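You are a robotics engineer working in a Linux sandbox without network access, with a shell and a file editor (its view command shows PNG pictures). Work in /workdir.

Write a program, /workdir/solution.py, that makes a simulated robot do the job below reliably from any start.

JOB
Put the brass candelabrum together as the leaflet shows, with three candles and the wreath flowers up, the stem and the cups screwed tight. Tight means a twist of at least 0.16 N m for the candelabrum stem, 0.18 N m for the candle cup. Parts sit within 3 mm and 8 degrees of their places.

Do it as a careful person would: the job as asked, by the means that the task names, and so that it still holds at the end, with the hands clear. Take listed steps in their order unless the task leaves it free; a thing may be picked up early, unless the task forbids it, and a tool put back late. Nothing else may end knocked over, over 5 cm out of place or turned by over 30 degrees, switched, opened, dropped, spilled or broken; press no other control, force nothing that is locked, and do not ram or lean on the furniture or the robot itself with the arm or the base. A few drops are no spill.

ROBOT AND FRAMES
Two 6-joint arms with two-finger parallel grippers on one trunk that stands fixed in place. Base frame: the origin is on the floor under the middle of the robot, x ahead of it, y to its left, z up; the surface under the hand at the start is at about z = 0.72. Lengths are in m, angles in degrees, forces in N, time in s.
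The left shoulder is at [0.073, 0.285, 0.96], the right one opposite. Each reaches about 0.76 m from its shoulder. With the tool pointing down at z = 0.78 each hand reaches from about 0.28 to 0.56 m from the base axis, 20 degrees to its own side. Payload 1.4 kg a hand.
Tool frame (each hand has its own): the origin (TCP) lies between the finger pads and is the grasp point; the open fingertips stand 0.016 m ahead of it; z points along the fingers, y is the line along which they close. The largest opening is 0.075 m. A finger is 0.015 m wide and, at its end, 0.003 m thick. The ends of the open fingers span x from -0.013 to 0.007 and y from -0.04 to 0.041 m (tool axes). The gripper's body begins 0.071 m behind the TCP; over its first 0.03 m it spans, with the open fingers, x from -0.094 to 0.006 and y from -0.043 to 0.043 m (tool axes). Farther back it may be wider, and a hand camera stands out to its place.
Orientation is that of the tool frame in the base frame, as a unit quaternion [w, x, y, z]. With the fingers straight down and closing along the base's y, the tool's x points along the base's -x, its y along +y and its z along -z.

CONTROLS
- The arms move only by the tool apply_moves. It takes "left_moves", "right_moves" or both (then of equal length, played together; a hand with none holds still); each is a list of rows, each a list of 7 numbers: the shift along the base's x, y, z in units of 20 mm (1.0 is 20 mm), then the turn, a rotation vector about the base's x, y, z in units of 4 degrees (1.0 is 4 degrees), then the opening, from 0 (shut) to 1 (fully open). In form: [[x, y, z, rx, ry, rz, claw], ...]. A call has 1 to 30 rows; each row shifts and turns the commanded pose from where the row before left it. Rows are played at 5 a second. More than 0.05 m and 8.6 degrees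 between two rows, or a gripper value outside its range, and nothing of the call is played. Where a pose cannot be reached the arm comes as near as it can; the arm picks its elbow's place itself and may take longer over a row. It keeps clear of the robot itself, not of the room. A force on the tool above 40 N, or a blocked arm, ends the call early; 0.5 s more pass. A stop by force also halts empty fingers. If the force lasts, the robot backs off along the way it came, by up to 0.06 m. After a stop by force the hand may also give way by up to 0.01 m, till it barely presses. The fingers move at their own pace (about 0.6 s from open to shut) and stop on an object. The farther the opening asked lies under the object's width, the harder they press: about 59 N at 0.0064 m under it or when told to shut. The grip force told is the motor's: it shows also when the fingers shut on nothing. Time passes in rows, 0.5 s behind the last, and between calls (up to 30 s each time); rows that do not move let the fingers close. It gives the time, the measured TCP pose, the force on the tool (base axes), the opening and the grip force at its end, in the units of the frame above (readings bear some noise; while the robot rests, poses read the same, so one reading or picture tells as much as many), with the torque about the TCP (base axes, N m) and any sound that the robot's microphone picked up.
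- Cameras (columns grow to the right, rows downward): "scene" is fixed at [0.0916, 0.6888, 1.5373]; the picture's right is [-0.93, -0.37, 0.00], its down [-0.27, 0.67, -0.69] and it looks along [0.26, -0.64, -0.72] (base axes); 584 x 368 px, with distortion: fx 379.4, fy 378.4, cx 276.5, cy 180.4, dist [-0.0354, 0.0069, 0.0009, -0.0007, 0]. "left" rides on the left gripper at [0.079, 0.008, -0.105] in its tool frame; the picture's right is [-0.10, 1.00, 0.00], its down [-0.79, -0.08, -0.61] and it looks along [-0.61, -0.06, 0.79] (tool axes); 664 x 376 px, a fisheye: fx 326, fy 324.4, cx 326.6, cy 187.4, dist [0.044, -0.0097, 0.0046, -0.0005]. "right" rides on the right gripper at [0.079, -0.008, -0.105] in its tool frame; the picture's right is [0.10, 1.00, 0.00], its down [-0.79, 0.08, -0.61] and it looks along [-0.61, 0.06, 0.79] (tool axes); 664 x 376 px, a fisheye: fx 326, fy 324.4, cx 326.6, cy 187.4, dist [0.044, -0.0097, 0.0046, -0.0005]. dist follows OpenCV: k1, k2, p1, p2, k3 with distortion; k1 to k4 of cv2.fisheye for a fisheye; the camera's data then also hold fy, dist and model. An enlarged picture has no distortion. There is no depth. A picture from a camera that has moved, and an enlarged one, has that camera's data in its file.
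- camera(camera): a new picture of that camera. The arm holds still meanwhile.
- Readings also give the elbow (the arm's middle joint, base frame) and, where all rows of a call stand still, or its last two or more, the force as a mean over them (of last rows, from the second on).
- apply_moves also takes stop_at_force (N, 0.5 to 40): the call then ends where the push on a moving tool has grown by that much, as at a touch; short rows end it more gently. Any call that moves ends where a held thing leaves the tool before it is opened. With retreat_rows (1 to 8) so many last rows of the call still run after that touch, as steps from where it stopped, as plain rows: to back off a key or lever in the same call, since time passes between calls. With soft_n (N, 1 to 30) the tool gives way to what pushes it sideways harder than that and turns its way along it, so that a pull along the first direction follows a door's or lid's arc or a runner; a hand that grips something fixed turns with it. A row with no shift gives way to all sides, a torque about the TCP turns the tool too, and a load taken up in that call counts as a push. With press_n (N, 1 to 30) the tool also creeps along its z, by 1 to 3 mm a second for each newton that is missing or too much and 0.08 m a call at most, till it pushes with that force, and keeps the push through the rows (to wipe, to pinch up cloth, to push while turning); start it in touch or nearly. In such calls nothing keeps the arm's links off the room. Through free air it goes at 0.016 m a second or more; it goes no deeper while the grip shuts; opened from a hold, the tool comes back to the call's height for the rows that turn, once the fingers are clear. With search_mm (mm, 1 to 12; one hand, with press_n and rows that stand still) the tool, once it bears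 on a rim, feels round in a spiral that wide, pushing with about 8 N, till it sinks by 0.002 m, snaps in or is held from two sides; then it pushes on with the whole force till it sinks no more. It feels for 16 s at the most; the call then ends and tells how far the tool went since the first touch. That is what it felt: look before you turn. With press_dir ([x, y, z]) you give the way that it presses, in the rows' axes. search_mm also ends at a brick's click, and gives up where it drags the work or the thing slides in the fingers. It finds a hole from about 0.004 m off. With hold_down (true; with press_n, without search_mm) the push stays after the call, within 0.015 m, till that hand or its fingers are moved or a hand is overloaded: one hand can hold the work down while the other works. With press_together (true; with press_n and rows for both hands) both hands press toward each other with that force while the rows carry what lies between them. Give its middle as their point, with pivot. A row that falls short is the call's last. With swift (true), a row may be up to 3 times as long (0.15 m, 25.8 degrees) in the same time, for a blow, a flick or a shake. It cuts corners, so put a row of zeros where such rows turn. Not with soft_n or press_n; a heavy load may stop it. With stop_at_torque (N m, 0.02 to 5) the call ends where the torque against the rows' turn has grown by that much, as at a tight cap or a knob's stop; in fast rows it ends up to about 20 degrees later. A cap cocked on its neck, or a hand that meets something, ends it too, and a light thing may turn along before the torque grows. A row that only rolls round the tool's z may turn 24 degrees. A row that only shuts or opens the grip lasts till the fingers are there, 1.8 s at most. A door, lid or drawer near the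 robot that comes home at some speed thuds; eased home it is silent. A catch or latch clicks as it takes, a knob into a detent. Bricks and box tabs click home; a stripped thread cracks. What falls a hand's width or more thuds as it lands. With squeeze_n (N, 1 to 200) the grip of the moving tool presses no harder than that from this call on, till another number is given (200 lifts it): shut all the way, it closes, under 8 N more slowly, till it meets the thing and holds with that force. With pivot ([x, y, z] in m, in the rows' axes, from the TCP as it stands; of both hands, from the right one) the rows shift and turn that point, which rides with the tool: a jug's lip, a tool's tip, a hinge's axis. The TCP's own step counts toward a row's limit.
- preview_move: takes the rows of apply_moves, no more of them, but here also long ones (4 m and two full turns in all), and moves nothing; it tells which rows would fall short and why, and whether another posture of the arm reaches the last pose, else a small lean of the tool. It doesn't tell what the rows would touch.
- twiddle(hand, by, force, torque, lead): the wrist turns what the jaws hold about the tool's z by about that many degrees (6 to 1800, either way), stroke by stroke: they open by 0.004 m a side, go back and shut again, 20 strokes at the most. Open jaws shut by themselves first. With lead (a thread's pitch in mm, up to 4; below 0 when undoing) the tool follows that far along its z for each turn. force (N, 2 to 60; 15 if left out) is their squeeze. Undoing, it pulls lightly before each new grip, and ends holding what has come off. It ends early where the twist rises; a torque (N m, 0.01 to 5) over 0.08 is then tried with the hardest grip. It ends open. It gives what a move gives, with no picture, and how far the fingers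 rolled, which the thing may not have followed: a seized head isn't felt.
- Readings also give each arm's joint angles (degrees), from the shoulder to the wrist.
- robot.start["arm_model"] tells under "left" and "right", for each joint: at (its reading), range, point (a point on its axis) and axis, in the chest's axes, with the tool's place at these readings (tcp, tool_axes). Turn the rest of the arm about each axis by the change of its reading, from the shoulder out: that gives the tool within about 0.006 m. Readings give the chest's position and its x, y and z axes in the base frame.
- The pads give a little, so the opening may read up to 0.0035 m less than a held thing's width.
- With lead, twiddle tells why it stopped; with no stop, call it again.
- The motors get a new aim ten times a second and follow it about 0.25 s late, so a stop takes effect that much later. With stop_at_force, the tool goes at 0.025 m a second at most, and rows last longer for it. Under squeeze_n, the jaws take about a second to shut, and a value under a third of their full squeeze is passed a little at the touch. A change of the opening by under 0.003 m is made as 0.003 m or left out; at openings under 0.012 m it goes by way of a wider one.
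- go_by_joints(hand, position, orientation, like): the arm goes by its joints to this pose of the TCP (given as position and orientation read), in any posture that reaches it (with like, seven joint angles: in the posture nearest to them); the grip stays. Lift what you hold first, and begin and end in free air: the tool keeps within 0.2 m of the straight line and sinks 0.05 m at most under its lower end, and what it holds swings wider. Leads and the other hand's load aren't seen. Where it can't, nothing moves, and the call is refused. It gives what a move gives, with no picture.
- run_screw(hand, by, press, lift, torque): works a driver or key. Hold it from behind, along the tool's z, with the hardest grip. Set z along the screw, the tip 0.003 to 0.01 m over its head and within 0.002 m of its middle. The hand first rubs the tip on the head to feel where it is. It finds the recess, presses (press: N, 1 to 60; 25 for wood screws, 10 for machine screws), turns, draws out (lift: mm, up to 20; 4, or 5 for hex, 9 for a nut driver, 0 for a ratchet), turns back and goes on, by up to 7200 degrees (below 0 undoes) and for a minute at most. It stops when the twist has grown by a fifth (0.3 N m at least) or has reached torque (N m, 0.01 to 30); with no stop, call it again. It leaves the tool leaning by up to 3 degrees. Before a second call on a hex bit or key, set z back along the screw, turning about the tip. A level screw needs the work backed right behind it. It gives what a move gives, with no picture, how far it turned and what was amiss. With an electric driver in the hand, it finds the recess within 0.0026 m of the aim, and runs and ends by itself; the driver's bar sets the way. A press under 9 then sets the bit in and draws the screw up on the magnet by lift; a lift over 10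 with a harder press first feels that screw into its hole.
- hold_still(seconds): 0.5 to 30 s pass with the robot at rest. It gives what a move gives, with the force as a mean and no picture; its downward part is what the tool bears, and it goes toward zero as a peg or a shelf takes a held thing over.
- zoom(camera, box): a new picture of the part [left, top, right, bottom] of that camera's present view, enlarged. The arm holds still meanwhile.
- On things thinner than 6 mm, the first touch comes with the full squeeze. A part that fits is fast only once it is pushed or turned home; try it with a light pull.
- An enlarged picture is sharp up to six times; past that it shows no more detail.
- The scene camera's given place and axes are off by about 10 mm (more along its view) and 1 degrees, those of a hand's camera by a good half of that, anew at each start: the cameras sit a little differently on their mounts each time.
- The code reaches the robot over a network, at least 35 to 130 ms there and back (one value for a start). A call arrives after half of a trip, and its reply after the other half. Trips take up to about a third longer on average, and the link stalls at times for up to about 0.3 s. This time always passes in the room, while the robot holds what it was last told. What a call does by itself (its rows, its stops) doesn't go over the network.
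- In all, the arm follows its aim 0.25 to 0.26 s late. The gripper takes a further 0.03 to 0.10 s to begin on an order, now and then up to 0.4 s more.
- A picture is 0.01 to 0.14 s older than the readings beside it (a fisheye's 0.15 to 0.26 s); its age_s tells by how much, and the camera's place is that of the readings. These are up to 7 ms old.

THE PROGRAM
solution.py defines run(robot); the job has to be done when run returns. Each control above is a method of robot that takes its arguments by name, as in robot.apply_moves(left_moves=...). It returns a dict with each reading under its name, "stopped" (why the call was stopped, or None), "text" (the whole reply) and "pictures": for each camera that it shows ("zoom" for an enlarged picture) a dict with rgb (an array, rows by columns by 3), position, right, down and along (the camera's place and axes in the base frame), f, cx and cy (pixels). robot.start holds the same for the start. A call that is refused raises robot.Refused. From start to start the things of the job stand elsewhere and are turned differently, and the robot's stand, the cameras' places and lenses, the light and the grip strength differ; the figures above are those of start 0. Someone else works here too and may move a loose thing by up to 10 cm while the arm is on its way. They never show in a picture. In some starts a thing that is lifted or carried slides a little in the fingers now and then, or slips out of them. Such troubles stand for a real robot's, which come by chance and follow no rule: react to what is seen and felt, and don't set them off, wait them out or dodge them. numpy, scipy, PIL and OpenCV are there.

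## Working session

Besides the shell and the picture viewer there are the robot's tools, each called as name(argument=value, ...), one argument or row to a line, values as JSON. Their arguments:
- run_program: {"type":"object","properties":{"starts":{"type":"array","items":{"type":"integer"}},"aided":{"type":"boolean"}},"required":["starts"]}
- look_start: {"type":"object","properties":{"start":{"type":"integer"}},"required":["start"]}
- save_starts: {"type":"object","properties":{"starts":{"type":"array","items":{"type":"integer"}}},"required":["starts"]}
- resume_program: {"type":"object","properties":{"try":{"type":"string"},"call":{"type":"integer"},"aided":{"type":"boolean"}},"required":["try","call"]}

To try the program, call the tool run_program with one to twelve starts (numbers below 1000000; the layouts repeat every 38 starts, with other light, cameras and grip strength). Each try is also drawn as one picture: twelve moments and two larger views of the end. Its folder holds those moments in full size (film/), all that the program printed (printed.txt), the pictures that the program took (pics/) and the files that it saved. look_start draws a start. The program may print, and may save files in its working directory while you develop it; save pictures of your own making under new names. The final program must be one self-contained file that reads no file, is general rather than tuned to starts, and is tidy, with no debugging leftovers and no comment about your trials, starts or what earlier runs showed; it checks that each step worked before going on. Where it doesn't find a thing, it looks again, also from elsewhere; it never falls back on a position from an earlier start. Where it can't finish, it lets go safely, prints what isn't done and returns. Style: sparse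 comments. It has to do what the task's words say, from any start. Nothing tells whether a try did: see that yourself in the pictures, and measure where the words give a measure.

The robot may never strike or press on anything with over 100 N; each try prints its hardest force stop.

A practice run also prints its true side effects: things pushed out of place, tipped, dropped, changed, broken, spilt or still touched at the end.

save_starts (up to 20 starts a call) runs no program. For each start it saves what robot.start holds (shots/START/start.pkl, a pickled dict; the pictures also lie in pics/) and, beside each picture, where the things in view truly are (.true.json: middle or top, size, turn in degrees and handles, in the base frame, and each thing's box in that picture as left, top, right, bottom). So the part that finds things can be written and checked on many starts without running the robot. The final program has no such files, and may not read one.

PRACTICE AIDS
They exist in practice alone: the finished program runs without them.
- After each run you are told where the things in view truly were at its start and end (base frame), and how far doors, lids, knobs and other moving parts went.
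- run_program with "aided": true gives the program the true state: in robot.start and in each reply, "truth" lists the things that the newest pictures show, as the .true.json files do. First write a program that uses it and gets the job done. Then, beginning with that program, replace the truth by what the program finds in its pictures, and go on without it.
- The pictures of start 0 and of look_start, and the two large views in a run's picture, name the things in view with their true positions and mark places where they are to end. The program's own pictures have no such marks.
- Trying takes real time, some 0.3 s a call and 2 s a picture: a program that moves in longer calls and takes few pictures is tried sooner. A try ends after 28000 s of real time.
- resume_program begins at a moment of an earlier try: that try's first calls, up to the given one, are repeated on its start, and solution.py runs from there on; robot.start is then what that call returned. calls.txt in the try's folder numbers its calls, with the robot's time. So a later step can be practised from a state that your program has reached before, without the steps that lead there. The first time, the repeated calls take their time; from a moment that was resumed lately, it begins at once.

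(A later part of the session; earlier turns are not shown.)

```bash
cd /workdir && wc -l src/*.py && cat src/a_arm.py
```

```text
   343 src/a_arm.py
   189 src/b_view.py
   306 src/c_parts.py
   204 src/d_plan.py
   206 src/e_find.py
   197 src/f_hands.py
   588 src/g_job.py
  2033 total
"""Assembles the brass candelabrum: stem, wreath, cross arm, drip pans, cups, candles."""
import collections
import contextlib
import itertools

import cv2
import numpy as np
from scipy import linalg, ndimage, optimize, sparse
from scipy.spatial import ConvexHull
from scipy.spatial.transform import Rotation

TABLE = 0.72
X, Y, Z = np.eye(3)
MM = 0.001
DEG = np.pi / 180


class Trouble(Exception):
    """A step did not work."""


class Lost(Trouble):
    """A part is not where it was thought to be."""


def log(*words):
    print(*words)


def keep(views, tag):
    pass


def unit(v):
    v = np.asarray(v, float)
    return v / (np.linalg.norm(v, axis=-1, keepdims=True) + 1e-12)


def norm(v):
    return np.linalg.norm(v, axis=-1)


def skew(v):
    m = np.zeros(np.shape(v) + (3,))
    m[..., 2, 1], m[..., 0, 2], m[..., 1, 0] = np.moveaxis(v, -1, 0)
    return m - np.swapaxes(m, -1, -2)


def turn(v):
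    v = np.asarray(v, float)
    a = norm(v)[..., None, None] + 1e-12
    k = skew(v) / a
    return np.eye(3) + np.sin(a) * k + (1 - np.cos(a)) * (k @ k)


def turn_of(m):
    return Rotation.from_matrix(m).as_rotvec()


def angle(a, b):
    return np.arccos(np.clip((unit(a) * unit(b)).sum(-1), -1, 1))


def swing(a, b):
    """The shortest turn that takes direction a to b."""
    return turn(unit(np.cross(a, b)) * angle(a, b)[..., None])


def wrap(a):
    return (a + np.pi) % (2 * np.pi) - np.pi


def heading(a):
    return np.stack([np.cos(a), np.sin(a), 0 * a], -1)


def downward(yaw, pitch=0.0, roll=0.0):
    """Fingers down with the camera facing along yaw; pitch leans the fingertips that way."""
    yaw, pitch, roll = (np.asarray(a, float)[..., None] for a in (yaw, pitch, roll))
    return turn(Z * yaw) @ turn(-Y * pitch) @ turn(X * roll) @ np.diag([-1.0, 1.0, -1.0])


# ---------------------------------------------------------------- arms

LOW = np.array([-100, -70, 28, -87, 10, -117]) * DEG
HIGH = np.array([100, 110, 165, 87, 170, 117]) * DEG
LINK_MASS = np.array([1.4, 1.0, 0.45, 0.4, 0.7])
FLEX = np.array([0.0, 0.057, 0.0, 0.34, 0.47, 0.0]) * DEG
PLAY = np.array([0.14, 0.035, 0.03, 0.02, 0.05, 0.035]) * DEG
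DROOP = np.array([0.0, 0.0, 0.0, 0.12, 0.055, 0.03]) * DEG
STIFFNESS = np.array([80, 80, 80, 10, 10, 10])
SAG = np.array([0.0, 0.015, 0.015, 0.0, 0.2, 0.0]) * DEG
LAG = np.array([0.25, 0.05, 0.0, 0.27, 0.36, 0.36]) * DEG
LAG_PER_LOAD = np.array([0.0, 0.094, 0.094, 0.12, 0.35, 0.0]) * DEG
SCATTER = 0.2 * DEG
OPENING = 0.075
MASSES = {"foot": (0.85, 0.006), "stem": (0.275, 0.04), "wreath": (0.02, 0.01), "cross": (0.25, -0.01), "pan": (0.04, 0.003),
          "cup": (0.07, 0.014), "candle": (0.04, 0.05)}
MOUNTS = {"left": ([0.07945, 0.00727, -0.10703], [-0.49623, -0.54761, 1.60189]),
          "right": ([0.0799, -0.00825, -0.10427], [-0.53334, -0.48399, 1.41573])}


class Chain:
    """Kinematics of one arm; all methods take stacks of postures."""

    def __init__(self, side):
        s = self.side = side
        self.points = np.array([[0.06, 0.3 * s, 0.96], [0.08, 0.3 * s, 0.96], [0.08, 0.3 * s, 1.224],
                                [0.02, 0.3 * s, 1.469], [-0.0195, 0.3 * s, 1.543], [0.02, 0.2647 * s, 1.543]])
        self.axes = np.array([-s * Z, Y, Y, Y, -s * X, Y])
        self.tcp = np.array([0.064, 0.1337 * s, 1.543])
        self.tool = np.array([X, s * Z, -s * Y]).T

    def frames(self, q):
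        q = np.asarray(q, float)
        steps = turn(self.axes * q[..., None])
        rot, at = np.eye(3), np.broadcast_to(self.points[0], q.shape[:-1] + (3,))
        points, axes = [], []
        for i, link in enumerate(np.diff(np.vstack([self.points, self.tcp]), axis=0)):
            rot = rot @ steps[..., i, :, :]
            points.append(at)
            axes.append(rot @ self.axes[i])
            at = at + rot @ link
        return at, rot @ self.tool, np.stack(points, -2), np.stack(axes, -2)

    def pose(self, q):
        return self.frames(q)[:2]

    def jacobian(self, q, point=None):
        p, _, points, axes = self.frames(q)
        p = p if point is None else point
        return np.swapaxes(np.concatenate([np.cross(axes, p[..., None, :] - points), axes], -1), -1, -2)

    def solve(self, p, rot):
        """Joint angles for tool poses, and how far they stay from the joints' limits (below 0: out of reach)."""
        s = self.side
        wrist = p - rot @ [0.044, 0, 0.1663] - self.points[0]
        bearing = np.arctan2(wrist[..., 1], wrist[..., 0])
        m = turn(-Z * bearing[..., None]) @ rot @ self.tool.T
        pitch = np.arctan2(-s * m[..., 0, 1], -s * m[..., 2, 1])
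        r = np.hypot(wrist[..., 0], wrist[..., 1]) - 0.02 - 0.074 * np.sin(pitch)
        z = wrist[..., 2] - 0.074 * np.cos(pitch)
        upper, fore, crook = 0.264, np.hypot(0.06, 0.245), np.arctan2(0.06, 0.245)
        elbow = np.arccos(np.clip((r * r + z * z - upper ** 2 - fore ** 2) / (2 * upper * fore), -1, 1))
        shoulder = np.arctan2(r, z) - np.arctan2(fore * np.sin(elbow), upper + fore * np.cos(elbow))
        q = np.stack([-s * bearing, shoulder, elbow + crook, wrap(pitch - shoulder - elbow - crook),
                      np.arccos(np.clip(m[..., 1, 1], -1, 1)), np.arctan2(-s * m[..., 1, 0], s * m[..., 1, 2])], -1)
        return q, np.minimum(q - LOW, HIGH - q).min(-1)

    def torque(self, q, point, force):
        """The joint torques from a force at a point given in the tool's frame."""
        p, rot, points, axes = self.frames(q)
        return (axes * np.cross((p + rot @ point)[..., None, :] - points, force)).sum(-1)

    def weight(self, q):
        """The joint torques from the arm's own weight."""
        p, rot, points, axes = self.frames(q)
        centres = [(points[..., k, :] + points[..., k + 1, :]) / 2 for k in (1, 2, 3)] + [points[..., 5, :], p + rot @ [-0.03, 0, -0.09]]
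        return sum((axes * np.cross(centre[..., None, :] - points, -9.81 * mass * Z)).sum(-1) * (np.arange(6) < k + 2)
                   for k, (centre, mass) in enumerate(zip(centres, LINK_MASS)))


def bend(torque):
    """How far the links give beyond the motors."""
    return FLEX * torque + DROOP * np.tanh(torque / 0.05)


class Arm:
    """One arm. Poses are true ones: the readings corrected by the calibration."""

    def __init__(self, robot, hand):
        self.robot, self.hand = robot, hand
        self.side = 1 if hand == "left" else -1
        self.chain = Chain(self.side)
        self.zero = np.zeros(6)
        self.eye, self.eye_rot = np.array(MOUNTS[hand][0]), turn(MOUNTS[hand][1])
        self.lens = robot.start["pictures"].get(hand) or robot.camera(camera=hand)["pictures"][hand]
        self.other = None
        self.part = self.hold = self.origin = None
        self.push = np.zeros(3)
        self.opening = OPENING
        self.play = np.zeros(6)
        self.motor = None
        self.read(robot.start)
        self.resync()

    def read(self, reply):
        def get(name):
            return np.array(reply[f"{self.hand}_{name}"], float)

        q = np.delete(get("joint angles"), 2) * DEG
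        p, rot = self.chain.pose(q)
        told = Rotation.from_quat(np.roll(get("orientation"), -1)).as_matrix()
        weight = np.array([1e4] * 3 + [1.7e3] * 3)
        rows = np.vstack([self.chain.jacobian(q) * weight[:, None], 2e3 * np.eye(6)])
        miss = np.r_[get("position") - p, turn_of(told @ rot.T)] * weight
        q = q + np.linalg.lstsq(rows, np.r_[miss, np.zeros(6)], rcond=None)[0]
        if self.motor is not None:
            self.play = np.clip(self.play - (q - self.motor), -PLAY, PLAY)
        self.motor = q
        self.slack = bend(self.chain.weight(q) + self.burden(q)) + self.play
        self.gap, self.force, self.torque = float(get("finger_gap")), get("contact_force"), get("torque")
        self.grip_force = float(get("grasp_force"))
        self.reply = reply
        if self.part:
            self.part.place(self.hold, *self.pose)

    def burden(self, q):
        """The joint torques from the held part's weight and from what the hand pushes on."""
        if self.hold is None:
            return self.chain.torque(q, np.zeros(3), -self.push)
        mass, height = MASSES[self.hold.kind]
        return self.chain.torque(q, self.hold.at(height), -9.81 * mass * Z) + self.chain.torque(q, self.hold.p, -self.push)

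    @property
    def q(self):
        return self.motor + self.zero + self.slack

    @property
    def pose(self):
        return self.chain.pose(self.q)

    @property
    def p(self):
        return self.pose[0]

    @property
    def rot(self):
        return self.pose[1]

    def rows(self, aims):
        p, rot = self.chain.pose(np.vstack([self.aim, aims]))
        steps = np.c_[np.diff(p, axis=0) / 0.02, turn_of(rot[1:] @ np.swapaxes(rot[:-1], 1, 2)) / (4 * DEG)]
        return [[*step, self.opening / OPENING] for step in steps.tolist()]

    def send(self, rows, **options):
        reply = self.robot.apply_moves(**{f"{self.hand}_moves": rows}, **options)
        self.read(reply)
        part = self.part
        if part and ("left the tool" in str(reply["stopped"]) or self.gap < GRIPS[part.kind].width * 0.45):
            self.part = self.hold = None
            self.resync()
            raise Lost(f"the {part.kind} slipped out")
        return reply["stopped"]

    def resync(self):
        self.aim, self.doubt = self.motor.copy(), np.full(6, SCATTER ** 2)

    def follow(self, path, rest=0, free=True, push=(0, 0, 0), **options):
        """Plays true postures, leading each joint by what its friction, its load and a push at the end take.

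        After a move in free air the belief about the commanded posture is corrected by where the joints landed.
        """
        path = np.atleast_2d(path)
        before, self.push = self.burden(path), np.array(push, float)
        burden = before + (self.burden(path) - before) * np.linspace(0, 1, len(path) + 1)[1:, None]
        torque = self.chain.weight(path) + burden
        goals = path - self.zero - bend(torque)
        gives, lags = burden / STIFFNESS + SAG * (torque - burden), LAG + LAG_PER_LOAD * np.abs(torque)
        aims, at, play, way = [], self.motor, self.play, np.zeros(6)
        for goal, give, lag in zip(goals, gives, lags):
            step = goal - (at + play)
            moves = np.abs(step) > np.where(step * way > 0, 0, 0.1 * DEG)
            way = np.where(moves, np.sign(step), way)
            play = np.where(moves, -way * PLAY, play)
            at = np.where(moves, goal - play, at)
            aims.append(at - give + way * lag)
        moved = np.abs(at - self.motor) > 2 * SCATTER
        aims = self.spread(aims + aims[-1:] * rest)
        for i in range(0, len(aims), 30):
            stopped = self.send(self.rows(aims[i:i + 30]), **options)
            self.aim, self.doubt = aims[i:i + 30][-1], self.doubt + (0.07 * DEG) ** 2
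            if stopped:
                self.resync()
                return stopped
        if free:
            miss = self.motor - at
            self.doubt = np.maximum(self.doubt, miss ** 2 / 2 - 2 * SCATTER ** 2)
            gain = (moved | (np.abs(miss) > 2 * SCATTER)) * self.doubt / (self.doubt + SCATTER ** 2)
            self.aim, self.doubt = self.aim + gain * miss, self.doubt * (1 - gain)
        return None

    def spread(self, aims):
        """Splits steps that are too long for one row."""
        out, last = [], self.aim
        for aim in aims:
            (p0, p1), (r0, r1) = self.chain.pose(np.array([last, aim]))
            n = int(max(norm(p1 - p0) / 0.042, norm(turn_of(r1 @ r0.T)) / (7.5 * DEG))) + 1
            out += list(np.linspace(last, aim, n + 1)[1:])
            last = aim
        return np.array(out)

    def solve(self, p, rot):
        q, room = self.chain.solve(p, rot)
        return q, np.minimum(room, np.minimum(q - self.zero - LOW, HIGH + self.zero - q).min(-1))

    def line(self, p, rot, step=0.02, start=None):
        """Postures along a straight line to a pose, or None if the arm can't follow it."""
        p0, r0 = self.chain.pose(self.q if start is None else start)
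        spin = turn_of(rot @ r0.T)
        n = int(max(norm(p - p0) / step, norm(spin) / (step * 4))) + 1
        t = np.arange(1, n + 1)[:, None] / n
        path, room = self.solve(p0 + t * (p - p0), turn(t * spin) @ r0)
        return path if room.min() > -DEG else None

    def move(self, p, rot=None, step=0.02, **options):
        path = self.line(np.asarray(p, float), self.rot if rot is None else rot, step)
        if path is None:
            raise Trouble(f"the {self.hand} hand cannot reach {np.round(p, 3)}")
        return self.follow(path, **options)

    def sweep(self, q, start=None, pace=1.0):
        """Postures along a straight line in joint space, easing in and out."""
        q0 = self.q if start is None else start
        p, rot = self.chain.pose(np.linspace(q0, q, 9))
        far = norm(np.diff(p, axis=0)).sum() / 0.035
        wide = norm(turn_of(rot[1:] @ np.swapaxes(rot[:-1], 1, 2))).sum() / (7 * DEG)
        n = int(max(far, wide) * 1.25 / pace) + 2
        t = np.arange(1, n + 1) / n
        return q0 + np.outer(t - 0.4 * np.sin(2 * np.pi * t) / (2 * np.pi), q - q0)

    def grip(self, opening, force=None):
        self.opening = float(np.clip(opening, 0, OPENING))
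        options = {} if force is None else {"squeeze_n": force}
        return self.send([[0] * 6 + [self.opening / OPENING]] * 2, **options)

    def wait(self, rows=2):
        return self.send([[0] * 6 + [self.opening / OPENING]] * rows)

    def camera(self):
        p, rot = self.pose
        return p + rot @ self.eye, rot @ self.eye_rot

    def look(self):
        return View(self.robot.camera(camera=self.hand)["pictures"][self.hand], self)

    def zoom(self, point, radius):
        """An enlarged picture of what lies within the radius of a point."""
        lens = View(self.lens, self)
        half = np.clip(radius / norm(point - lens.p) * lens.f[0], 56, lens.size[1] / 2 - 2)
        u, v = np.clip(lens.project(point), half, lens.size - half)
        box = [int(round(k)) for k in (u - half, v - half, u + half, v + half)]
        return View(self.robot.zoom(camera=self.hand, box=box)["pictures"]["zoom"], self)
```

```bash
cd /workdir && cat src/g_job.py
```

```text
# ---------------------------------------------------------------- the job

STEPS = [("foot", 0), ("stem", 0), ("wreath", 0), ("cross", 0), ("pan", 1), ("pan", -1), ("pan", 0),
         ("cup", 0), ("cup", 1), ("cup", -1), ("candle", 1), ("candle", -1), ("candle", 0)]
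HEIGHTS = {"stem": 0.024, "wreath": 0.006, "cross": 0.097, "pan": 0.117, "cup": 0.12, "candle": 0.134}
THREEFOLD = ("pan", "cup", "candle")
SLIDE = {"stem": 0.008, "wreath": 0.008, "cross": 0.031, "pan": 0.009, "cup": 0.004, "candle": 0.022}
SHORT = {"stem": 0.004, "wreath": 0.004, "cross": 0.0, "pan": 0.002, "cup": 0.004, "candle": 0.0}
KNOBS = {"stem": (0.076, 0.026), "cup": (0.034, 0.0296)}
PITCH = 0.00125
RUN_UP = 900 * DEG
TIGHT = 0.33


def seat(kind, stud):
    """Where a part belongs: in the frame of the foot or, on an outer stud, in that of the cross arm."""
    return X * SPAN * stud + Z * (HEIGHTS[kind] - 0.121 * abs(stud))


def upright(rot):
    return swing(rot[:, 2], Z) @ rot


class Job(Hands):
    def __init__(self, robot):
        super().__init__(robot)
        self.foot = self.site = self.hidden = self.edge = self.wall = None
        self.mounted, self.done = {}, set()
        self.turned = collections.defaultdict(float)

    # -- the room

    def explore(self):
        """Calibrates the arms and finds the things on the table."""
        for arm in self.arms:
            arm.follow(arm.sweep(PARK))
        arms = {arm.hand: arm for arm in self.arms}
        seen = {arm.hand: survey(arm) for arm in self.arms}
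        self.hidden = {hand: own_fingers(views) for hand, views in seen.items()}
        views = seen["left"] + seen["right"]
        points, *doubt = calibrate(arms, views, self.hidden)
        self.fixtures.append(leaflet(points))
        scan = Scan(views, self.hidden, doubt=0.002)
        recalibrate(arms, views, [part for part in scan.parts(COUNTS) if part.kind not in ("wreath", "pan") and not scan.propped(part)], *doubt)
        keep(views, "survey")
        self.take_in(Scan(views, self.hidden))

    def take_in(self, scan):
        known = [part for part in self.parts if part in (self.foot, *self.mounted.values(), *(arm.part for arm in self.arms))]
        self.parts = known + scan.parts({kind: n - sum(part.kind == kind for part in known) for kind, n in COUNTS.items()}, known)
        self.foot = next((part for part in self.parts if part.kind == "foot"), None)
        self.clutter = scan.clutter(self.parts)
        holders = scan.holders([part for part in self.parts if part not in known])
        self.fixtures += [new for new in holders if distance(np.r_[new.centre[:2], TABLE + 0.004], self.fixtures) > 0]
        if self.edge is None and self.parts:
            edges = scan.near_edge()
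            self.edge, self.wall = max(edges), min(edges) + 0.385
            self.fixtures += surroundings(edges, self.parts)
        log("scene", [(part.kind, np.round(part.middle, 3).tolist(), round(angle(part.axis, Z) / DEG)) for part in self.parts], self.edge, self.wall)

    def look_again(self):
        """Looks over the table from new places, and finds the candelabrum and the loose parts anew."""
        views = []
        for arm in self.arms:
            if arm.part:
                self.park(arm)
        for arm in (arm for arm in self.arms if not arm.part):
            self.park(arm.other)
            arm.grip(OPENING)
            for q in np.clip(SURVEY + self.rng.normal(0, 3 * DEG, SURVEY.shape), LOW + 4 * DEG, HIGH - 4 * DEG):
                solids, skin = self.solids(arm), hand_skin(OPENING)
                if clearance(arm, q, solids, skin) > 0.02 and arm.chain.pose(q)[0][2] > TABLE + 0.13 and route(arm, q, solids, skin) is not None:
                    self.travel(arm, q, rest=2)
                    views.append(arm.look())
            self.park(arm)
        keep(views, "again")
        if len(views) < 4:
            raise Trouble("the hands find no places to look from")
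        if self.foot and all(arm.part is not self.foot for arm in self.arms):
            self.find_candelabrum(Scan(views, self.hidden))
        if all(arm.part is None for arm in self.arms):
            self.take_in(Scan(views, self.hidden, [piece for part in self.mounted.values() if part.kind != "wreath" for piece in part.pieces()]))

    def find_candelabrum(self, scan):
        guesses = sorted([*scan.guesses("foot", False), *scan.guesses("wreath", False)], key=lambda pair: -pair[0])
        spins = sorted(YAWS[9:27], key=abs) if self.cross else [0.0]
        others = [part for part in self.mounted.values() if part.kind == "wreath"]
        home, best = self.built(), (0.3, None)
        for p, spin in itertools.product([self.foot.p] + [guess.p for _, guess in guesses[:3]], spins):
            self.stand(np.r_[p[:2], TABLE], np.eye(3), turn(Z * spin) @ upright(home[-1].rot))
            built = self.built()
            score = fit(built, scan.nearest(built[0]), [self.steadiness(0.006, 0.1)], others, 0.008, 7).shares.mean()
            if score > best[0]:
                best = score, built
            if score > 0.6:
                break
        log("candelabrum", round(best[0], 2), best[1] and (best[1][0].p - home[0].p) * 1e3)
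        built = best[1] or home
        self.stand(built[0].p, built[0].rot, built[-1].rot)
        self.site = Part("foot", self.foot.p)
        if best[1] is None:
            raise Lost("the candelabrum is not to be seen")

    # -- the candelabrum

    @property
    def cross(self):
        return self.mounted.get(("cross", 0))

    def base(self, stud):
        return self.cross if stud else self.foot

    def place_of(self, kind, stud=0):
        return self.base(stud).p + self.base(stud).rot @ seat(kind, stud)

    def mouth(self, kind, stud):
        """Where a part first meets its stud or cup."""
        return self.place_of(kind, stud) + self.base(stud).axis * (SLIDE[kind] + SHORT[kind])

    def stand(self, p, rot, cross_rot=None):
        """Notes the pose of the foot and the turn of the cross arm; what is on them follows."""
        self.foot.p, self.foot.rot = p, rot
        for (kind, stud), part in self.mounted.items():
            part.p = self.place_of(kind, stud)
            part.rot = self.base(stud).rot if kind != "cross" else part.rot if cross_rot is None else cross_rot

    def built(self, without=None):
        """The foot and, once it is on, the cross arm, each as one part with the brass and wax that it bears."""
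        shapes = {self.foot: [*SHAPES["foot"]], self.cross: [*SHAPES["cross"]]}
        for (kind, stud), part in self.mounted.items():
            if kind not in ("wreath", "cross") and part is not without:
                shapes[self.base(stud)] += [piece + seat(kind, stud) for piece in SHAPES[kind]]
        return [Part(base.kind, base.p, base.rot, shape) for base, shape in shapes.items() if base]

    def steadiness(self, shift, spin):
        """The covariance of the built parts; the cross arm rocks on the stem until the middle cup is tight."""
        trunk, *crown = self.built()
        spread = spread_of(shift, min(shift, 0.002), 0.005, 1e-3)
        if not crown:
            return spread
        link = np.eye(12)
        link[6:, :6], link[6:9, 3:6] = np.eye(6), -skew(crown[0].middle - trunk.middle)
        return link @ linalg.block_diag(spread, spread_of(4e-4, 3e-4, 0.01 if ("cup", 0) in self.done else 0.035, spin)) @ link.T

    def close_up(self, arm, part):
        if part.kind == "wreath":
            return arm.zoom(part.middle, SIZES["wreath"] + 0.015)
        return arm.zoom(part.at(min(part.height / 4, 0.02)) + (self.foot.p - part.p) * [0.2, 0.2, 0], max(SIZES[part.kind] + 0.005, 0.06))

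    def measure(self, arm, part, stud, views=None, doubt=1.0):
        """Finds the candelabrum and a part near it in close-ups; returns the covariance of their offset."""
        views = views or [self.close_up(hand, part) for hand in self.arms]
        keep(views, part.kind)
        loose = leeway([1e-5 if v.hand == arm.hand else 1.3e-3 for v in views])
        wreath, held = part.kind == "wreath", arm.part is part
        built, seen = self.built(part), part.copy()
        brass = (self.foot, *self.mounted.values(), part)
        others = [other for other in self.parts if other not in brass or other.kind == "wreath"]
        spreads = [spread_of(0.003, 0.003, 0.05, 0.1 if part.kind == "cross" else 1e-3), self.steadiness(0.002 * doubt, 0.05)]
        if wreath:
            match = seek(built, views, spreads[1:], others, loose)
            for v in views:
                v.p, v.rot = v.fitted
            flowers = fit_flowers(seen, views, spread_of(0.004, 0.002, 0.04, 1) if held else spread_of(0.005, 0.001, 0.01, 1))
            shares, offset = [flowers / 8, *match.shares], np.zeros((3, 3))
        else:
            if held:
                tool = linalg.block_diag(arm.rot, arm.rot)
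                spreads[0] = tool * np.square([3e-3 * doubt, 4e-4, 3e-3 * doubt, 0.015, 0.08, 0.015]) @ tool.T
            match = seek([seen, *built], views, spreads, others, loose, [0, len(built)])
            base, effect = built[abs(stud)], np.zeros((3, len(match.covariance)))
            effect[:, :6] = np.c_[np.eye(3), -skew(seen.p - seen.middle)]
            effect[:, 6 + 6 * abs(stud):][:, :6] = -np.c_[np.eye(3), -skew(seen.p - base.middle)]
            shares, offset = match.shares, effect @ match.covariance @ effect.T
        log("  measure", part.kind, len(views), np.round(shares, 2), round(match.surprise, 1), "sd", np.round(np.sqrt(np.diag(offset)) * 1e3, 1), "hold", np.round((seen.middle - part.middle) @ arm.rot * 1e3, 1), np.round(turn_of(swing(part.axis, seen.axis)) @ arm.rot / DEG, 1), "base", np.round((built[0].at(0.1) - self.foot.at(0.1)) * 1e3, 1), self.cross and np.round(turn_of(self.cross.rot.T @ built[-1].rot) / DEG, 1))
        if max(shares[1:]) < 0.4:
            raise Lost("the candelabrum is not where it was")
        self.stand(built[0].p, built[0].rot, built[-1].rot)
        if stud:
            self.stand(self.foot.p + built[1].p - self.cross.p, self.foot.rot)
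        if shares[0] < 0.35:
            return np.eye(3)
        part.p, part.rot = seen.p, seen.rot
        if held:
            arm.hold = seen.within(*arm.pose)
        return offset

    def second_view(self, arm, part, stud, weak):
        """Sets the other hand's camera to look at a seat, across the direction that is least known."""
        skip = [self.foot, part] + [other for key, other in self.mounted.items() if key[1] == stud or key[0] == "cross"]
        if part.kind == "wreath":
            return self.watch(arm.other, self.place_of("wreath") + FLOWERS, (46, 62), skip[:2])
        points = np.vstack([ring(self.mouth(part.kind, stud) + Z * h, Z, 0.016, 4) for h in (-0.012, 0.004, 0.016)])
        row = (self.cross or part).rot[:, 0] * (part.kind != "stem")
        before = unit(part.p - arm.other.camera()[0])

        def awkward(along):
            same = np.maximum(along @ before, 0) ** 16
            return 3 * (along @ weak) ** 2 + 0.7 * (1 - np.abs(along @ arm.rot[:, 1])) - 1.5 * along[:, 2] + 2 * (along @ row) ** 6 + 2 * same

        self.watch(arm.other, points, (10, 50), skip, awkward)

    def locate(self, arm, part, stud, within=0.0006):
        """Looks from more and more places, till it is known well enough where a part is against its seat."""
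        self.stand(self.site.p, self.site.rot)
        views, weak = [self.close_up(arm, part)], unit(part.p - arm.camera()[0])
        for _ in range(3):
            self.second_view(arm, part, stud, weak)
            views.append(self.close_up(arm.other, part))
            variances, ways = np.linalg.eigh(self.measure(arm, part, stud, views))
            if variances[-1] < within ** 2:
                self.site.p = np.r_[(self.site.p + self.foot.at(0.1 if self.mounted else 0))[:2] / 2, (self.site.p + self.foot.p)[2] / 2]
                break
            weak = ways[:, -1] if variances[-1] < 1 else weak
        if variances[-1] > 0.003 ** 2:
            raise Lost(f"the {part.kind} is not to be seen at its place")

    def sits(self, arm, part, stud):
        """Whether a part that has been let go is seen in its place."""
        if np.trace(self.measure(arm, part, stud)) > 0.001 ** 2:
            self.locate(arm, part, stud, 0.001)
        off = part.p - self.place_of(part.kind, stud)
        log("  sits", part.kind, off * 1e3, round(angle(part.axis, Z) / DEG, 1))
        return norm(off[:2]) < 0.002 + 0.001 * (part.kind != "wreath") and off[2] < 0.003 and angle(part.axis, self.base(stud).axis) < 7 * DEG

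    # -- where to build

    def spots(self, part, radius):
        """Free places on the table, with how free each is."""
        xs, ys = np.arange(self.edge + radius + 0.01, self.wall - radius, 0.01), np.arange(-0.4, 0.4, 0.01)
        grid = np.stack(np.meshgrid(xs, ys, TABLE), -1).reshape(-1, 3)
        solids = self.fixtures + self.clutter + [s for other in self.parts if other is not part for s in solids_of(other)]
        room = np.minimum(distance(grid + Z * 0.004, solids, radius + 0.04), distance(grid + Z * 0.03, solids, radius + 0.04))
        return grid[room > radius], room[room > radius] - radius

    def stud_cost(self, p):
        """How ill places suit a stud: for reach, and for what stands or lies around them."""
        small = [part for part in self.parts if part.kind in THREEFOLD]
        reach = np.array([norm((p - arm.chain.points[0])[..., :2]) for arm in self.arms])
        supplier = int(sum(part.p[1] for part in small) < 0)
        cost = np.maximum(reach.min(0) / 0.04 - 10.5, 0) ** 2 + np.maximum(reach[supplier] / 0.08 - 5.5, 0) ** 2
        cost += np.maximum(8 - p[..., 0] / 0.04, 0) ** 2 + np.maximum(3 - (self.wall - p[..., 0]) / 0.04, 0) ** 2
        for part in small:
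            cost += np.maximum((3.4 if part.kind == "candle" else 2.4) - norm((p - part.middle)[..., :2]) / 0.04, 0) ** 2 / 2
        return cost

    def cross_cost(self, p):
        return sum(self.stud_cost(p[..., None, :] + s * SPAN * heading(YAWS)) for s in (1, -1))

    def set_foot(self):
        """Moves the foot to where both hands can work on it, unless it is there."""
        for _ in range(4):
            spots, free = self.spots(self.foot, SIZES["foot"] + 0.008)
            spots, free = np.vstack([self.foot.p, spots]), np.r_[0.01, free]
            reach = np.max([norm((spots - arm.chain.points[0])[:, :2]) for arm in self.arms], 0)
            cost = 2 * self.stud_cost(spots) + self.cross_cost(spots).min(1) + np.maximum(reach / 0.04 - 11, 0) ** 2 + np.maximum(1 - free / 0.025, 0)
            best = 1 + np.argsort(cost[1:])[:30]
            log("spot", np.round(spots[0], 3), round(cost[0], 1), np.round(spots[best[:1]], 3), cost[best[:1]])
            arm = next((arm for arm in self.arms if arm.part), None)
            if not arm and cost[0] < cost.min() + 1.5:
                return
            p, rot = spots[best].repeat(12, 0), np.tile(turn(np.outer(YAWS[::3], Z)), (len(best), 1, 1))
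< truncated lines 265-300 >
... places = spots[at] + flat * (Z * POSES[part.kind, flat][0] - rots[:, :, 2] * part.height / 2)
        return places, rots, 0.5 * np.maximum(1 - free[at] / 0.03, 0) ** 2

    def put_aside(self, arm):
        """Lays the held part on a free place of the table, or else back where it came from."""
        part, goal, least = arm.part, arm.origin, np.inf
        for flat in (flat for kind, flat in POSES if kind == part.kind != "cross"):
            places, rots, cramped = self.rests(part, flat, 1500)
            cost = rate(arm, *tool_for(arm.hold, places, rots), self.solids(arm, other=PARK), hand_skin(GRIPS[part.kind].opening), cramped)
            if cost.min() < least:
                goal, least = Part(part.kind, places[cost.argmin()], rots[cost.argmin()]), cost.min()
        self.park(arm.other)
        self.withdraw(arm)
        self.set_down(arm, goal)

    def restage(self, part, p, rot, extra, rise, more=()):
        """A plan to lay a part down where it can be gripped so as to bring it to one of the poses."""
        flat = lies(part)
        model = Part(part.kind, Z * (TABLE + flat * POSES[part.kind, flat][0]), lying(0) if flat else np.eye(3))
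        tool_p, tool_rot, against = grasps(model)
        usable = np.flatnonzero(np.isfinite(against) & (np.abs(tool_rot[:, 0, 1]) < 0.01) & (tool_rot[:, 1, 1] > (-1.1 if flat else 0)) & (np.abs(tool_rot[:, 2, 1]) < 0.3))
        skin = hand_skin(GRIPS[part.kind].opening)
        found = []
        for arm, k in itertools.product(self.arms, usable):
            hold, solids = model.within(tool_p[k], tool_rot[k]), self.solids(arm, [part], PARK)
            after = against[k] + rate(arm, *tool_for(hold, p, rot), solids, skin, extra, rise).min()
            if np.isfinite(after):
                places, rots, cramped = self.rests(part, flat)
                wide = skin + [0, 0, 0, 0.003] * (skin[:, 3:] > 0.0025)
                cost = rate(arm, *tool_for(hold, places, rots), [*solids, *more], wide, after + cramped, most=60)
                found += [(cost[j], places[j], rots[j]) for j in np.flatnonzero(np.isfinite(cost))]
        if not found:
            return None
        cost, places, rots = (np.array(a) for a in zip(*sorted(found, key=lambda f: f[0])[:300]))
        if flat:
            part.rot = swing(lying(np.arctan2(part.axis[1], part.axis[0]))[:, 2], part.axis) @ lying(np.arctan2(part.axis[1], part.axis[0]))
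        return self.plan(part, places, rots, 1.5 * cost)

    def make_room(self):
        """Moves the small parts that would be hard to get at once the cross arm is on."""
        crown = drum(self.foot.at(0.06), self.foot.at(0.135), SPAN + 0.027)
        for part in [part for part in self.parts if part.kind in ("pan", "cup") and norm((part.p - self.foot.p)[:2]) < 0.25]:
            if self.grip_cost(part, [crown]) > min(self.grip_cost(part) + 1.5, 9):
                plan = self.restage(part, *self.goals(part.kind, 0), [crown])
                log("room", part.kind, part.p, plan and plan.goal.p)
                if plan and self.pick(plan.arm, part, plan.hold):
                    self.set_down(plan.arm, plan.goal)

    def grip_cost(self, part, more=()):
        p, rot, against = grasps(part)
        skin = hand_skin(GRIPS[part.kind].opening)
        return min(rate(arm, p, rot, [*self.solids(arm, other=PARK), *more], skin, against).min() for arm in self.arms)

    def fetch(self, kind, stud):
        """Picks up a loose part of a kind; returns the arm that holds it."""
        for attempt in range(6):
            goals = self.goals(kind, stud)
            loose = [part for part in self.parts if part.kind == kind and part not in self.mounted.values()]
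            loose = [part for part in loose if norm(part.p - self.place_of(kind, stud)) < 0.04] or loose
            if not loose:
                raise Lost(f"no loose {kind} is to be seen")
            plans = [(plan.cost, True, plan, part) for part in loose if (plan := self.plan(part, *goals))]
            if kind != "cross" and (not plans or attempt == 0 and min(plan[0] for plan in plans) > 2.5):
                plans += [(plan.cost + 0.5, False, plan, part) for part in loose if (plan := self.restage(part, *goals))]
            if not plans:
                raise Trouble(f"neither hand can bring a {kind} to its place")
            _, direct, plan, part = min(plans, key=lambda plan: plan[0])
            log("plan" if direct else "restage", kind, stud, [round(plan[0], 2) for plan in plans], plan.arm.hand, plan.goal.p, plan.goal.axis)
            if self.pick(plan.arm, part, plan.hold):
                if direct:
                    return plan.arm
                self.set_down(plan.arm, plan.goal)
        raise Trouble(f"the {kind} could not be picked up")

    # -- fitting together

    def carry(self, arm, p, **options):
        """Moves the held part, upright, in a straight line."""
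        arm.move(*tool_for(arm.hold, p, upright(arm.part.rot)), **options)

    def lay_wreath(self, arm):
        """Centres the held wreath just above the foot."""
        wreath = arm.part
        self.locate(arm, wreath, 0)
        for attempt in range(16):
            aim = self.place_of("wreath") + Z * SHORT["wreath"]
            self.carry(arm, aim, step=0.004, rest=1)
            if norm((wreath.p - aim)[:2]) < 0.0007 + 5e-5 * attempt and abs(wreath.p[2] - aim[2]) < 0.0025:
                self.measure(arm, wreath, 0)
                log("  wreath", attempt, (wreath.p - self.place_of("wreath")) * 1e3)
                if norm((wreath.p - self.place_of("wreath"))[:2]) < 0.0012:
                    return

    def insert(self, arm, kind, stud):
        """Lowers the held part onto its stud or into its cup again and again; returns whether it went in."""
        part, bias = arm.part, np.zeros(3)
        rocks = kind == "pan" and stud != 0

        def offset():
            seen = np.trace(self.measure(arm, part, stud, doubt=0.4)) < 0.003 ** 2
            return part.p - self.mouth(kind, stud) if seen else np.zeros(3)

        for attempt in range(24):
            if attempt % 6 == 0:
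                self.locate(arm, part, stud, 0.0012 if kind == "candle" else 0.0006)
            elif rocks:
                offset()
            aim = self.mouth(kind, stud) - bias
            level = self.cross.p[2] + 0.007 if rocks else aim[2]
            self.carry(arm, aim + Z * 0.003, step=0.003, rest=1)
            self.carry(arm, np.r_[aim[:2], level - (0.0095 if rocks else 0.006)], step=0.0015, rest=1, free=False)
            off = offset()
            log("  peck", np.round(bias[:2] * 1e3, 1), np.round(off * 1e3, 1), arm.force)
            bias[:2] += np.clip(off[:2], -0.003, 0.003) / min(attempt + 3, 5)
            for _ in range(3):
                if off[2] > -0.0022 or norm(off[:2]) > 0.006:
                    break
                self.carry(arm, np.r_[part.p[:2], level - SLIDE[kind]], step=0.002, rest=1, free=False, push=-2 * Z * (kind != "pan"))
                off = offset()
                log("  down", np.round(off * 1e3, 1), arm.force)
                if off[2] < -max(0.3 * SLIDE[kind], 0.0025) and norm(off[:2]) < 0.005:
                    return True
            self.carry(arm, np.r_[part.p[:2], max(aim[2], level) + 0.007], step=0.004, rest=1)
        return False

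    def stroke_for(self, kind, stud, gap):
        """The arm that can turn a part farthest at a time, and the turns of its hand at both ends of the stroke."""
        p = np.tile(self.place_of(kind, stud) + Z * KNOBS[kind][0], (72, 1))
        choices = []
        for arm in self.arms:
            yaws = np.arange(-180, 180, 5) * DEG - arm.side * arm.chain.solve(p[0], downward(0))[0][0]
            solids = self.solids(arm, [self.mounted[kind, stud]], PARK)
            runs, count = ndimage.label(np.isfinite(rate(arm, p, downward(yaws), solids, hand_skin(gap) + [0, 0, 0, 0.003], rise=0.03)))
            for span in (yaws[runs == k + 1] for k in range(count)):
                trim = max(np.ptp(span) - 190 * DEG, 0) / 2
                choices.append((np.ptp(span), arm, span[-1] - trim, span[0] + trim))
        width, *choice = max(choices, key=lambda choice: choice[0], default=[0])
        if width < 44 * DEG:
            raise Trouble(f"neither hand can turn the {kind}")
        log("screw", kind, stud, choice[0].hand, round(choice[1] / DEG), round(choice[2] / DEG))
        return choice

    def screw(self, kind, stud):
        """Runs a part down its thread with a light grip, then turns it against its stop till it gives no more."""
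        key = kind, stud
        height, width = KNOBS[kind]
        gap = width + 0.014
        arm, first, last = self.stroke_for(kind, stud, gap)

        def knob():
            return self.place_of(kind, stud) + Z * (height + max(SHORT[kind] - self.turned[key] / (2 * np.pi) * PITCH, 0))

        def roll(start, end, step, press=0.0, **options):
            yaws = np.linspace(start, end, int(abs(end - start) / step) + 2)[1:]
            stopped = arm.follow(arm.solve(np.tile(knob(), (len(yaws), 1)), downward(yaws))[0], push=-press * Z, **options)
            middle = (start + end) / 2
            return stopped, middle + wrap(np.arctan2(-arm.rot[1, 0], -arm.rot[0, 0]) - middle)

        def clasp(force):
            arm.grip(0, force)
            arm.wait(2)
            if abs(arm.gap - width) > 0.004:
                del self.mounted[key], self.turned[key]
                raise Lost(f"the {kind} is not on its stud")

        self.park(arm.other)
        arm.grip(gap)
        self.travel(arm, arm.solve(knob() + Z * 0.03, downward(first))[0], rest=2)
        arm.move(knob(), downward(first), step=0.012, rest=1)
        firm, yaw, press = 0, first, 2 if stud else 14
        while firm < (1 if self.turned[key] > RUN_UP else 3):
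            if self.turned[key] > 8 * 2 * np.pi:
                del self.mounted[key], self.turned[key]
                raise Trouble(f"the {kind} turns without getting tight")
            clasp(20)
            stopped, end = roll(yaw, last, 7 * DEG, free=False, stop_at_torque=0.1)
            self.turned[key], yaw = self.turned[key] + yaw - end, end
            log("  stroke", bool(stopped), round(self.turned[key] / DEG), arm.gap, arm.torque, arm.force, np.round((arm.p - knob()) * 1e3, 1))
            for _ in range(4 if stopped else 0):
                if yaw - last < 38 * DEG:
                    arm.grip(gap)
                    _, yaw = roll(yaw, min(first, last + 80 * DEG), 7 * DEG)
                clasp(50)
                roll(yaw, yaw - DEG, 0.3 * DEG, press, free=False)
                stopped, end = roll(yaw - DEG, yaw - 36 * DEG, 1.25 * DEG, press, free=False, stop_at_torque=TIGHT)
                gain, yaw = yaw - end, end
                self.turned[key] += gain
                log("  tighten", bool(stopped), round(gain / DEG, 1), arm.gap, arm.torque, arm.force)
                if not stopped:
                    roll(yaw, yaw, DEG, free=False)
                    break
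                if gain < 5 * DEG:
                    firm += 1
                    break
            arm.grip(gap)
            if firm < (1 if self.turned[key] > RUN_UP else 3):
                _, yaw = roll(yaw, first, 7 * DEG)
        self.withdraw(arm)

    def put_on(self, kind, stud):
        """Brings a part to its seat and lets it go; returns whether it sits."""
        arm = next((arm for arm in self.arms if arm.part), None) or self.fetch(kind, stud)
        part, goals = arm.part, self.goals(kind, stud)
        self.park(arm.other)
        self.bring(arm, self.goal_for(arm, *goals), goals[-1])
        self.carry(arm, self.mouth(kind, stud) + Z * (0 if kind == "wreath" else 0.01), step=0.012, rest=1)
        if kind == "wreath":
            self.lay_wreath(arm)
        elif not self.insert(arm, kind, stud):
            self.put_aside(arm)
            raise Trouble(f"the {kind} does not go on")
        self.let_go(arm)
        part.p, part.rot = np.r_[part.p[:2], self.place_of(kind, stud)[2]], upright(part.rot)
        if kind not in KNOBS and not self.sits(arm, part, stud):
            return False
        self.mounted[kind, stud] = part
        self.stand(self.site.p, self.site.rot)
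        return True

    def install(self, kind, stud):
        if kind == "foot":
            self.set_foot()
            self.site = Part(kind, self.foot.p)
            return
        if kind in ("stem", "cross") and (kind, stud) not in self.mounted and not any(arm.part for arm in self.arms):
            self.make_room()
        if (kind, stud) not in self.mounted and not any(self.put_on(kind, stud) for _ in range(5)):
            raise Trouble(f"the {kind} does not come to sit in its place")
        if kind in KNOBS:
            self.screw(kind, stud)

    # -- the whole

    def recover(self):
        """Gets both hands clear after a setback."""
        for arm in self.arms:
            arm.resync()
            with contextlib.suppress(Lost):
                arm.wait()
            if not arm.part and not arm.opening:
                arm.grip(arm.gap + 0.014)
            if clearance(arm, arm.q, self.solids(arm), hand_skin(arm.gap, arm.hold)) < 0.015:
                self.withdraw(arm)

    def work(self, refused):
        stale = any(sum(part.kind == kind for part in self.parts) < n for kind, n in COUNTS.items())
        for _ in range(len(STEPS) + 12):
            step = next((step for step in STEPS if step not in self.done), None)
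            if step is None:
                return
            try:
                if stale:
                    self.look_again()
                stale = False
                if self.foot is None:
                    raise Lost("the foot is not to be seen")
                self.install(*step)
                self.done.add(step)
                self.setbacks = 0
                log("== done", step)
            except (Trouble, refused) as trouble:
                log("!! setback", step, trouble)
                stale, self.setbacks = True, self.setbacks + 1
                if self.setbacks > 4:
                    raise
                self.recover()

    def finish(self, refused):
        """Puts back what is still held and takes the hands clear."""
        with contextlib.suppress(Trouble, refused):
            self.recover()
        for arm in self.arms:
            with contextlib.suppress(Trouble, refused):
                if arm.part:
                    self.put_aside(arm)
            with contextlib.suppress(Trouble, refused):
                self.park(arm)


def run(robot):
    job = Job(robot)
    try:
        job.explore()
        job.work(robot.Refused)
    except (Trouble, robot.Refused) as trouble:
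        print(f"Stopped: {trouble}.")
    job.finish(robot.Refused)
    left = [kind for kind, stud in STEPS if (kind, stud) not in job.done]
    print("Not done: " + ", ".join(left) + "." if left else "The candelabrum is put together.")
```

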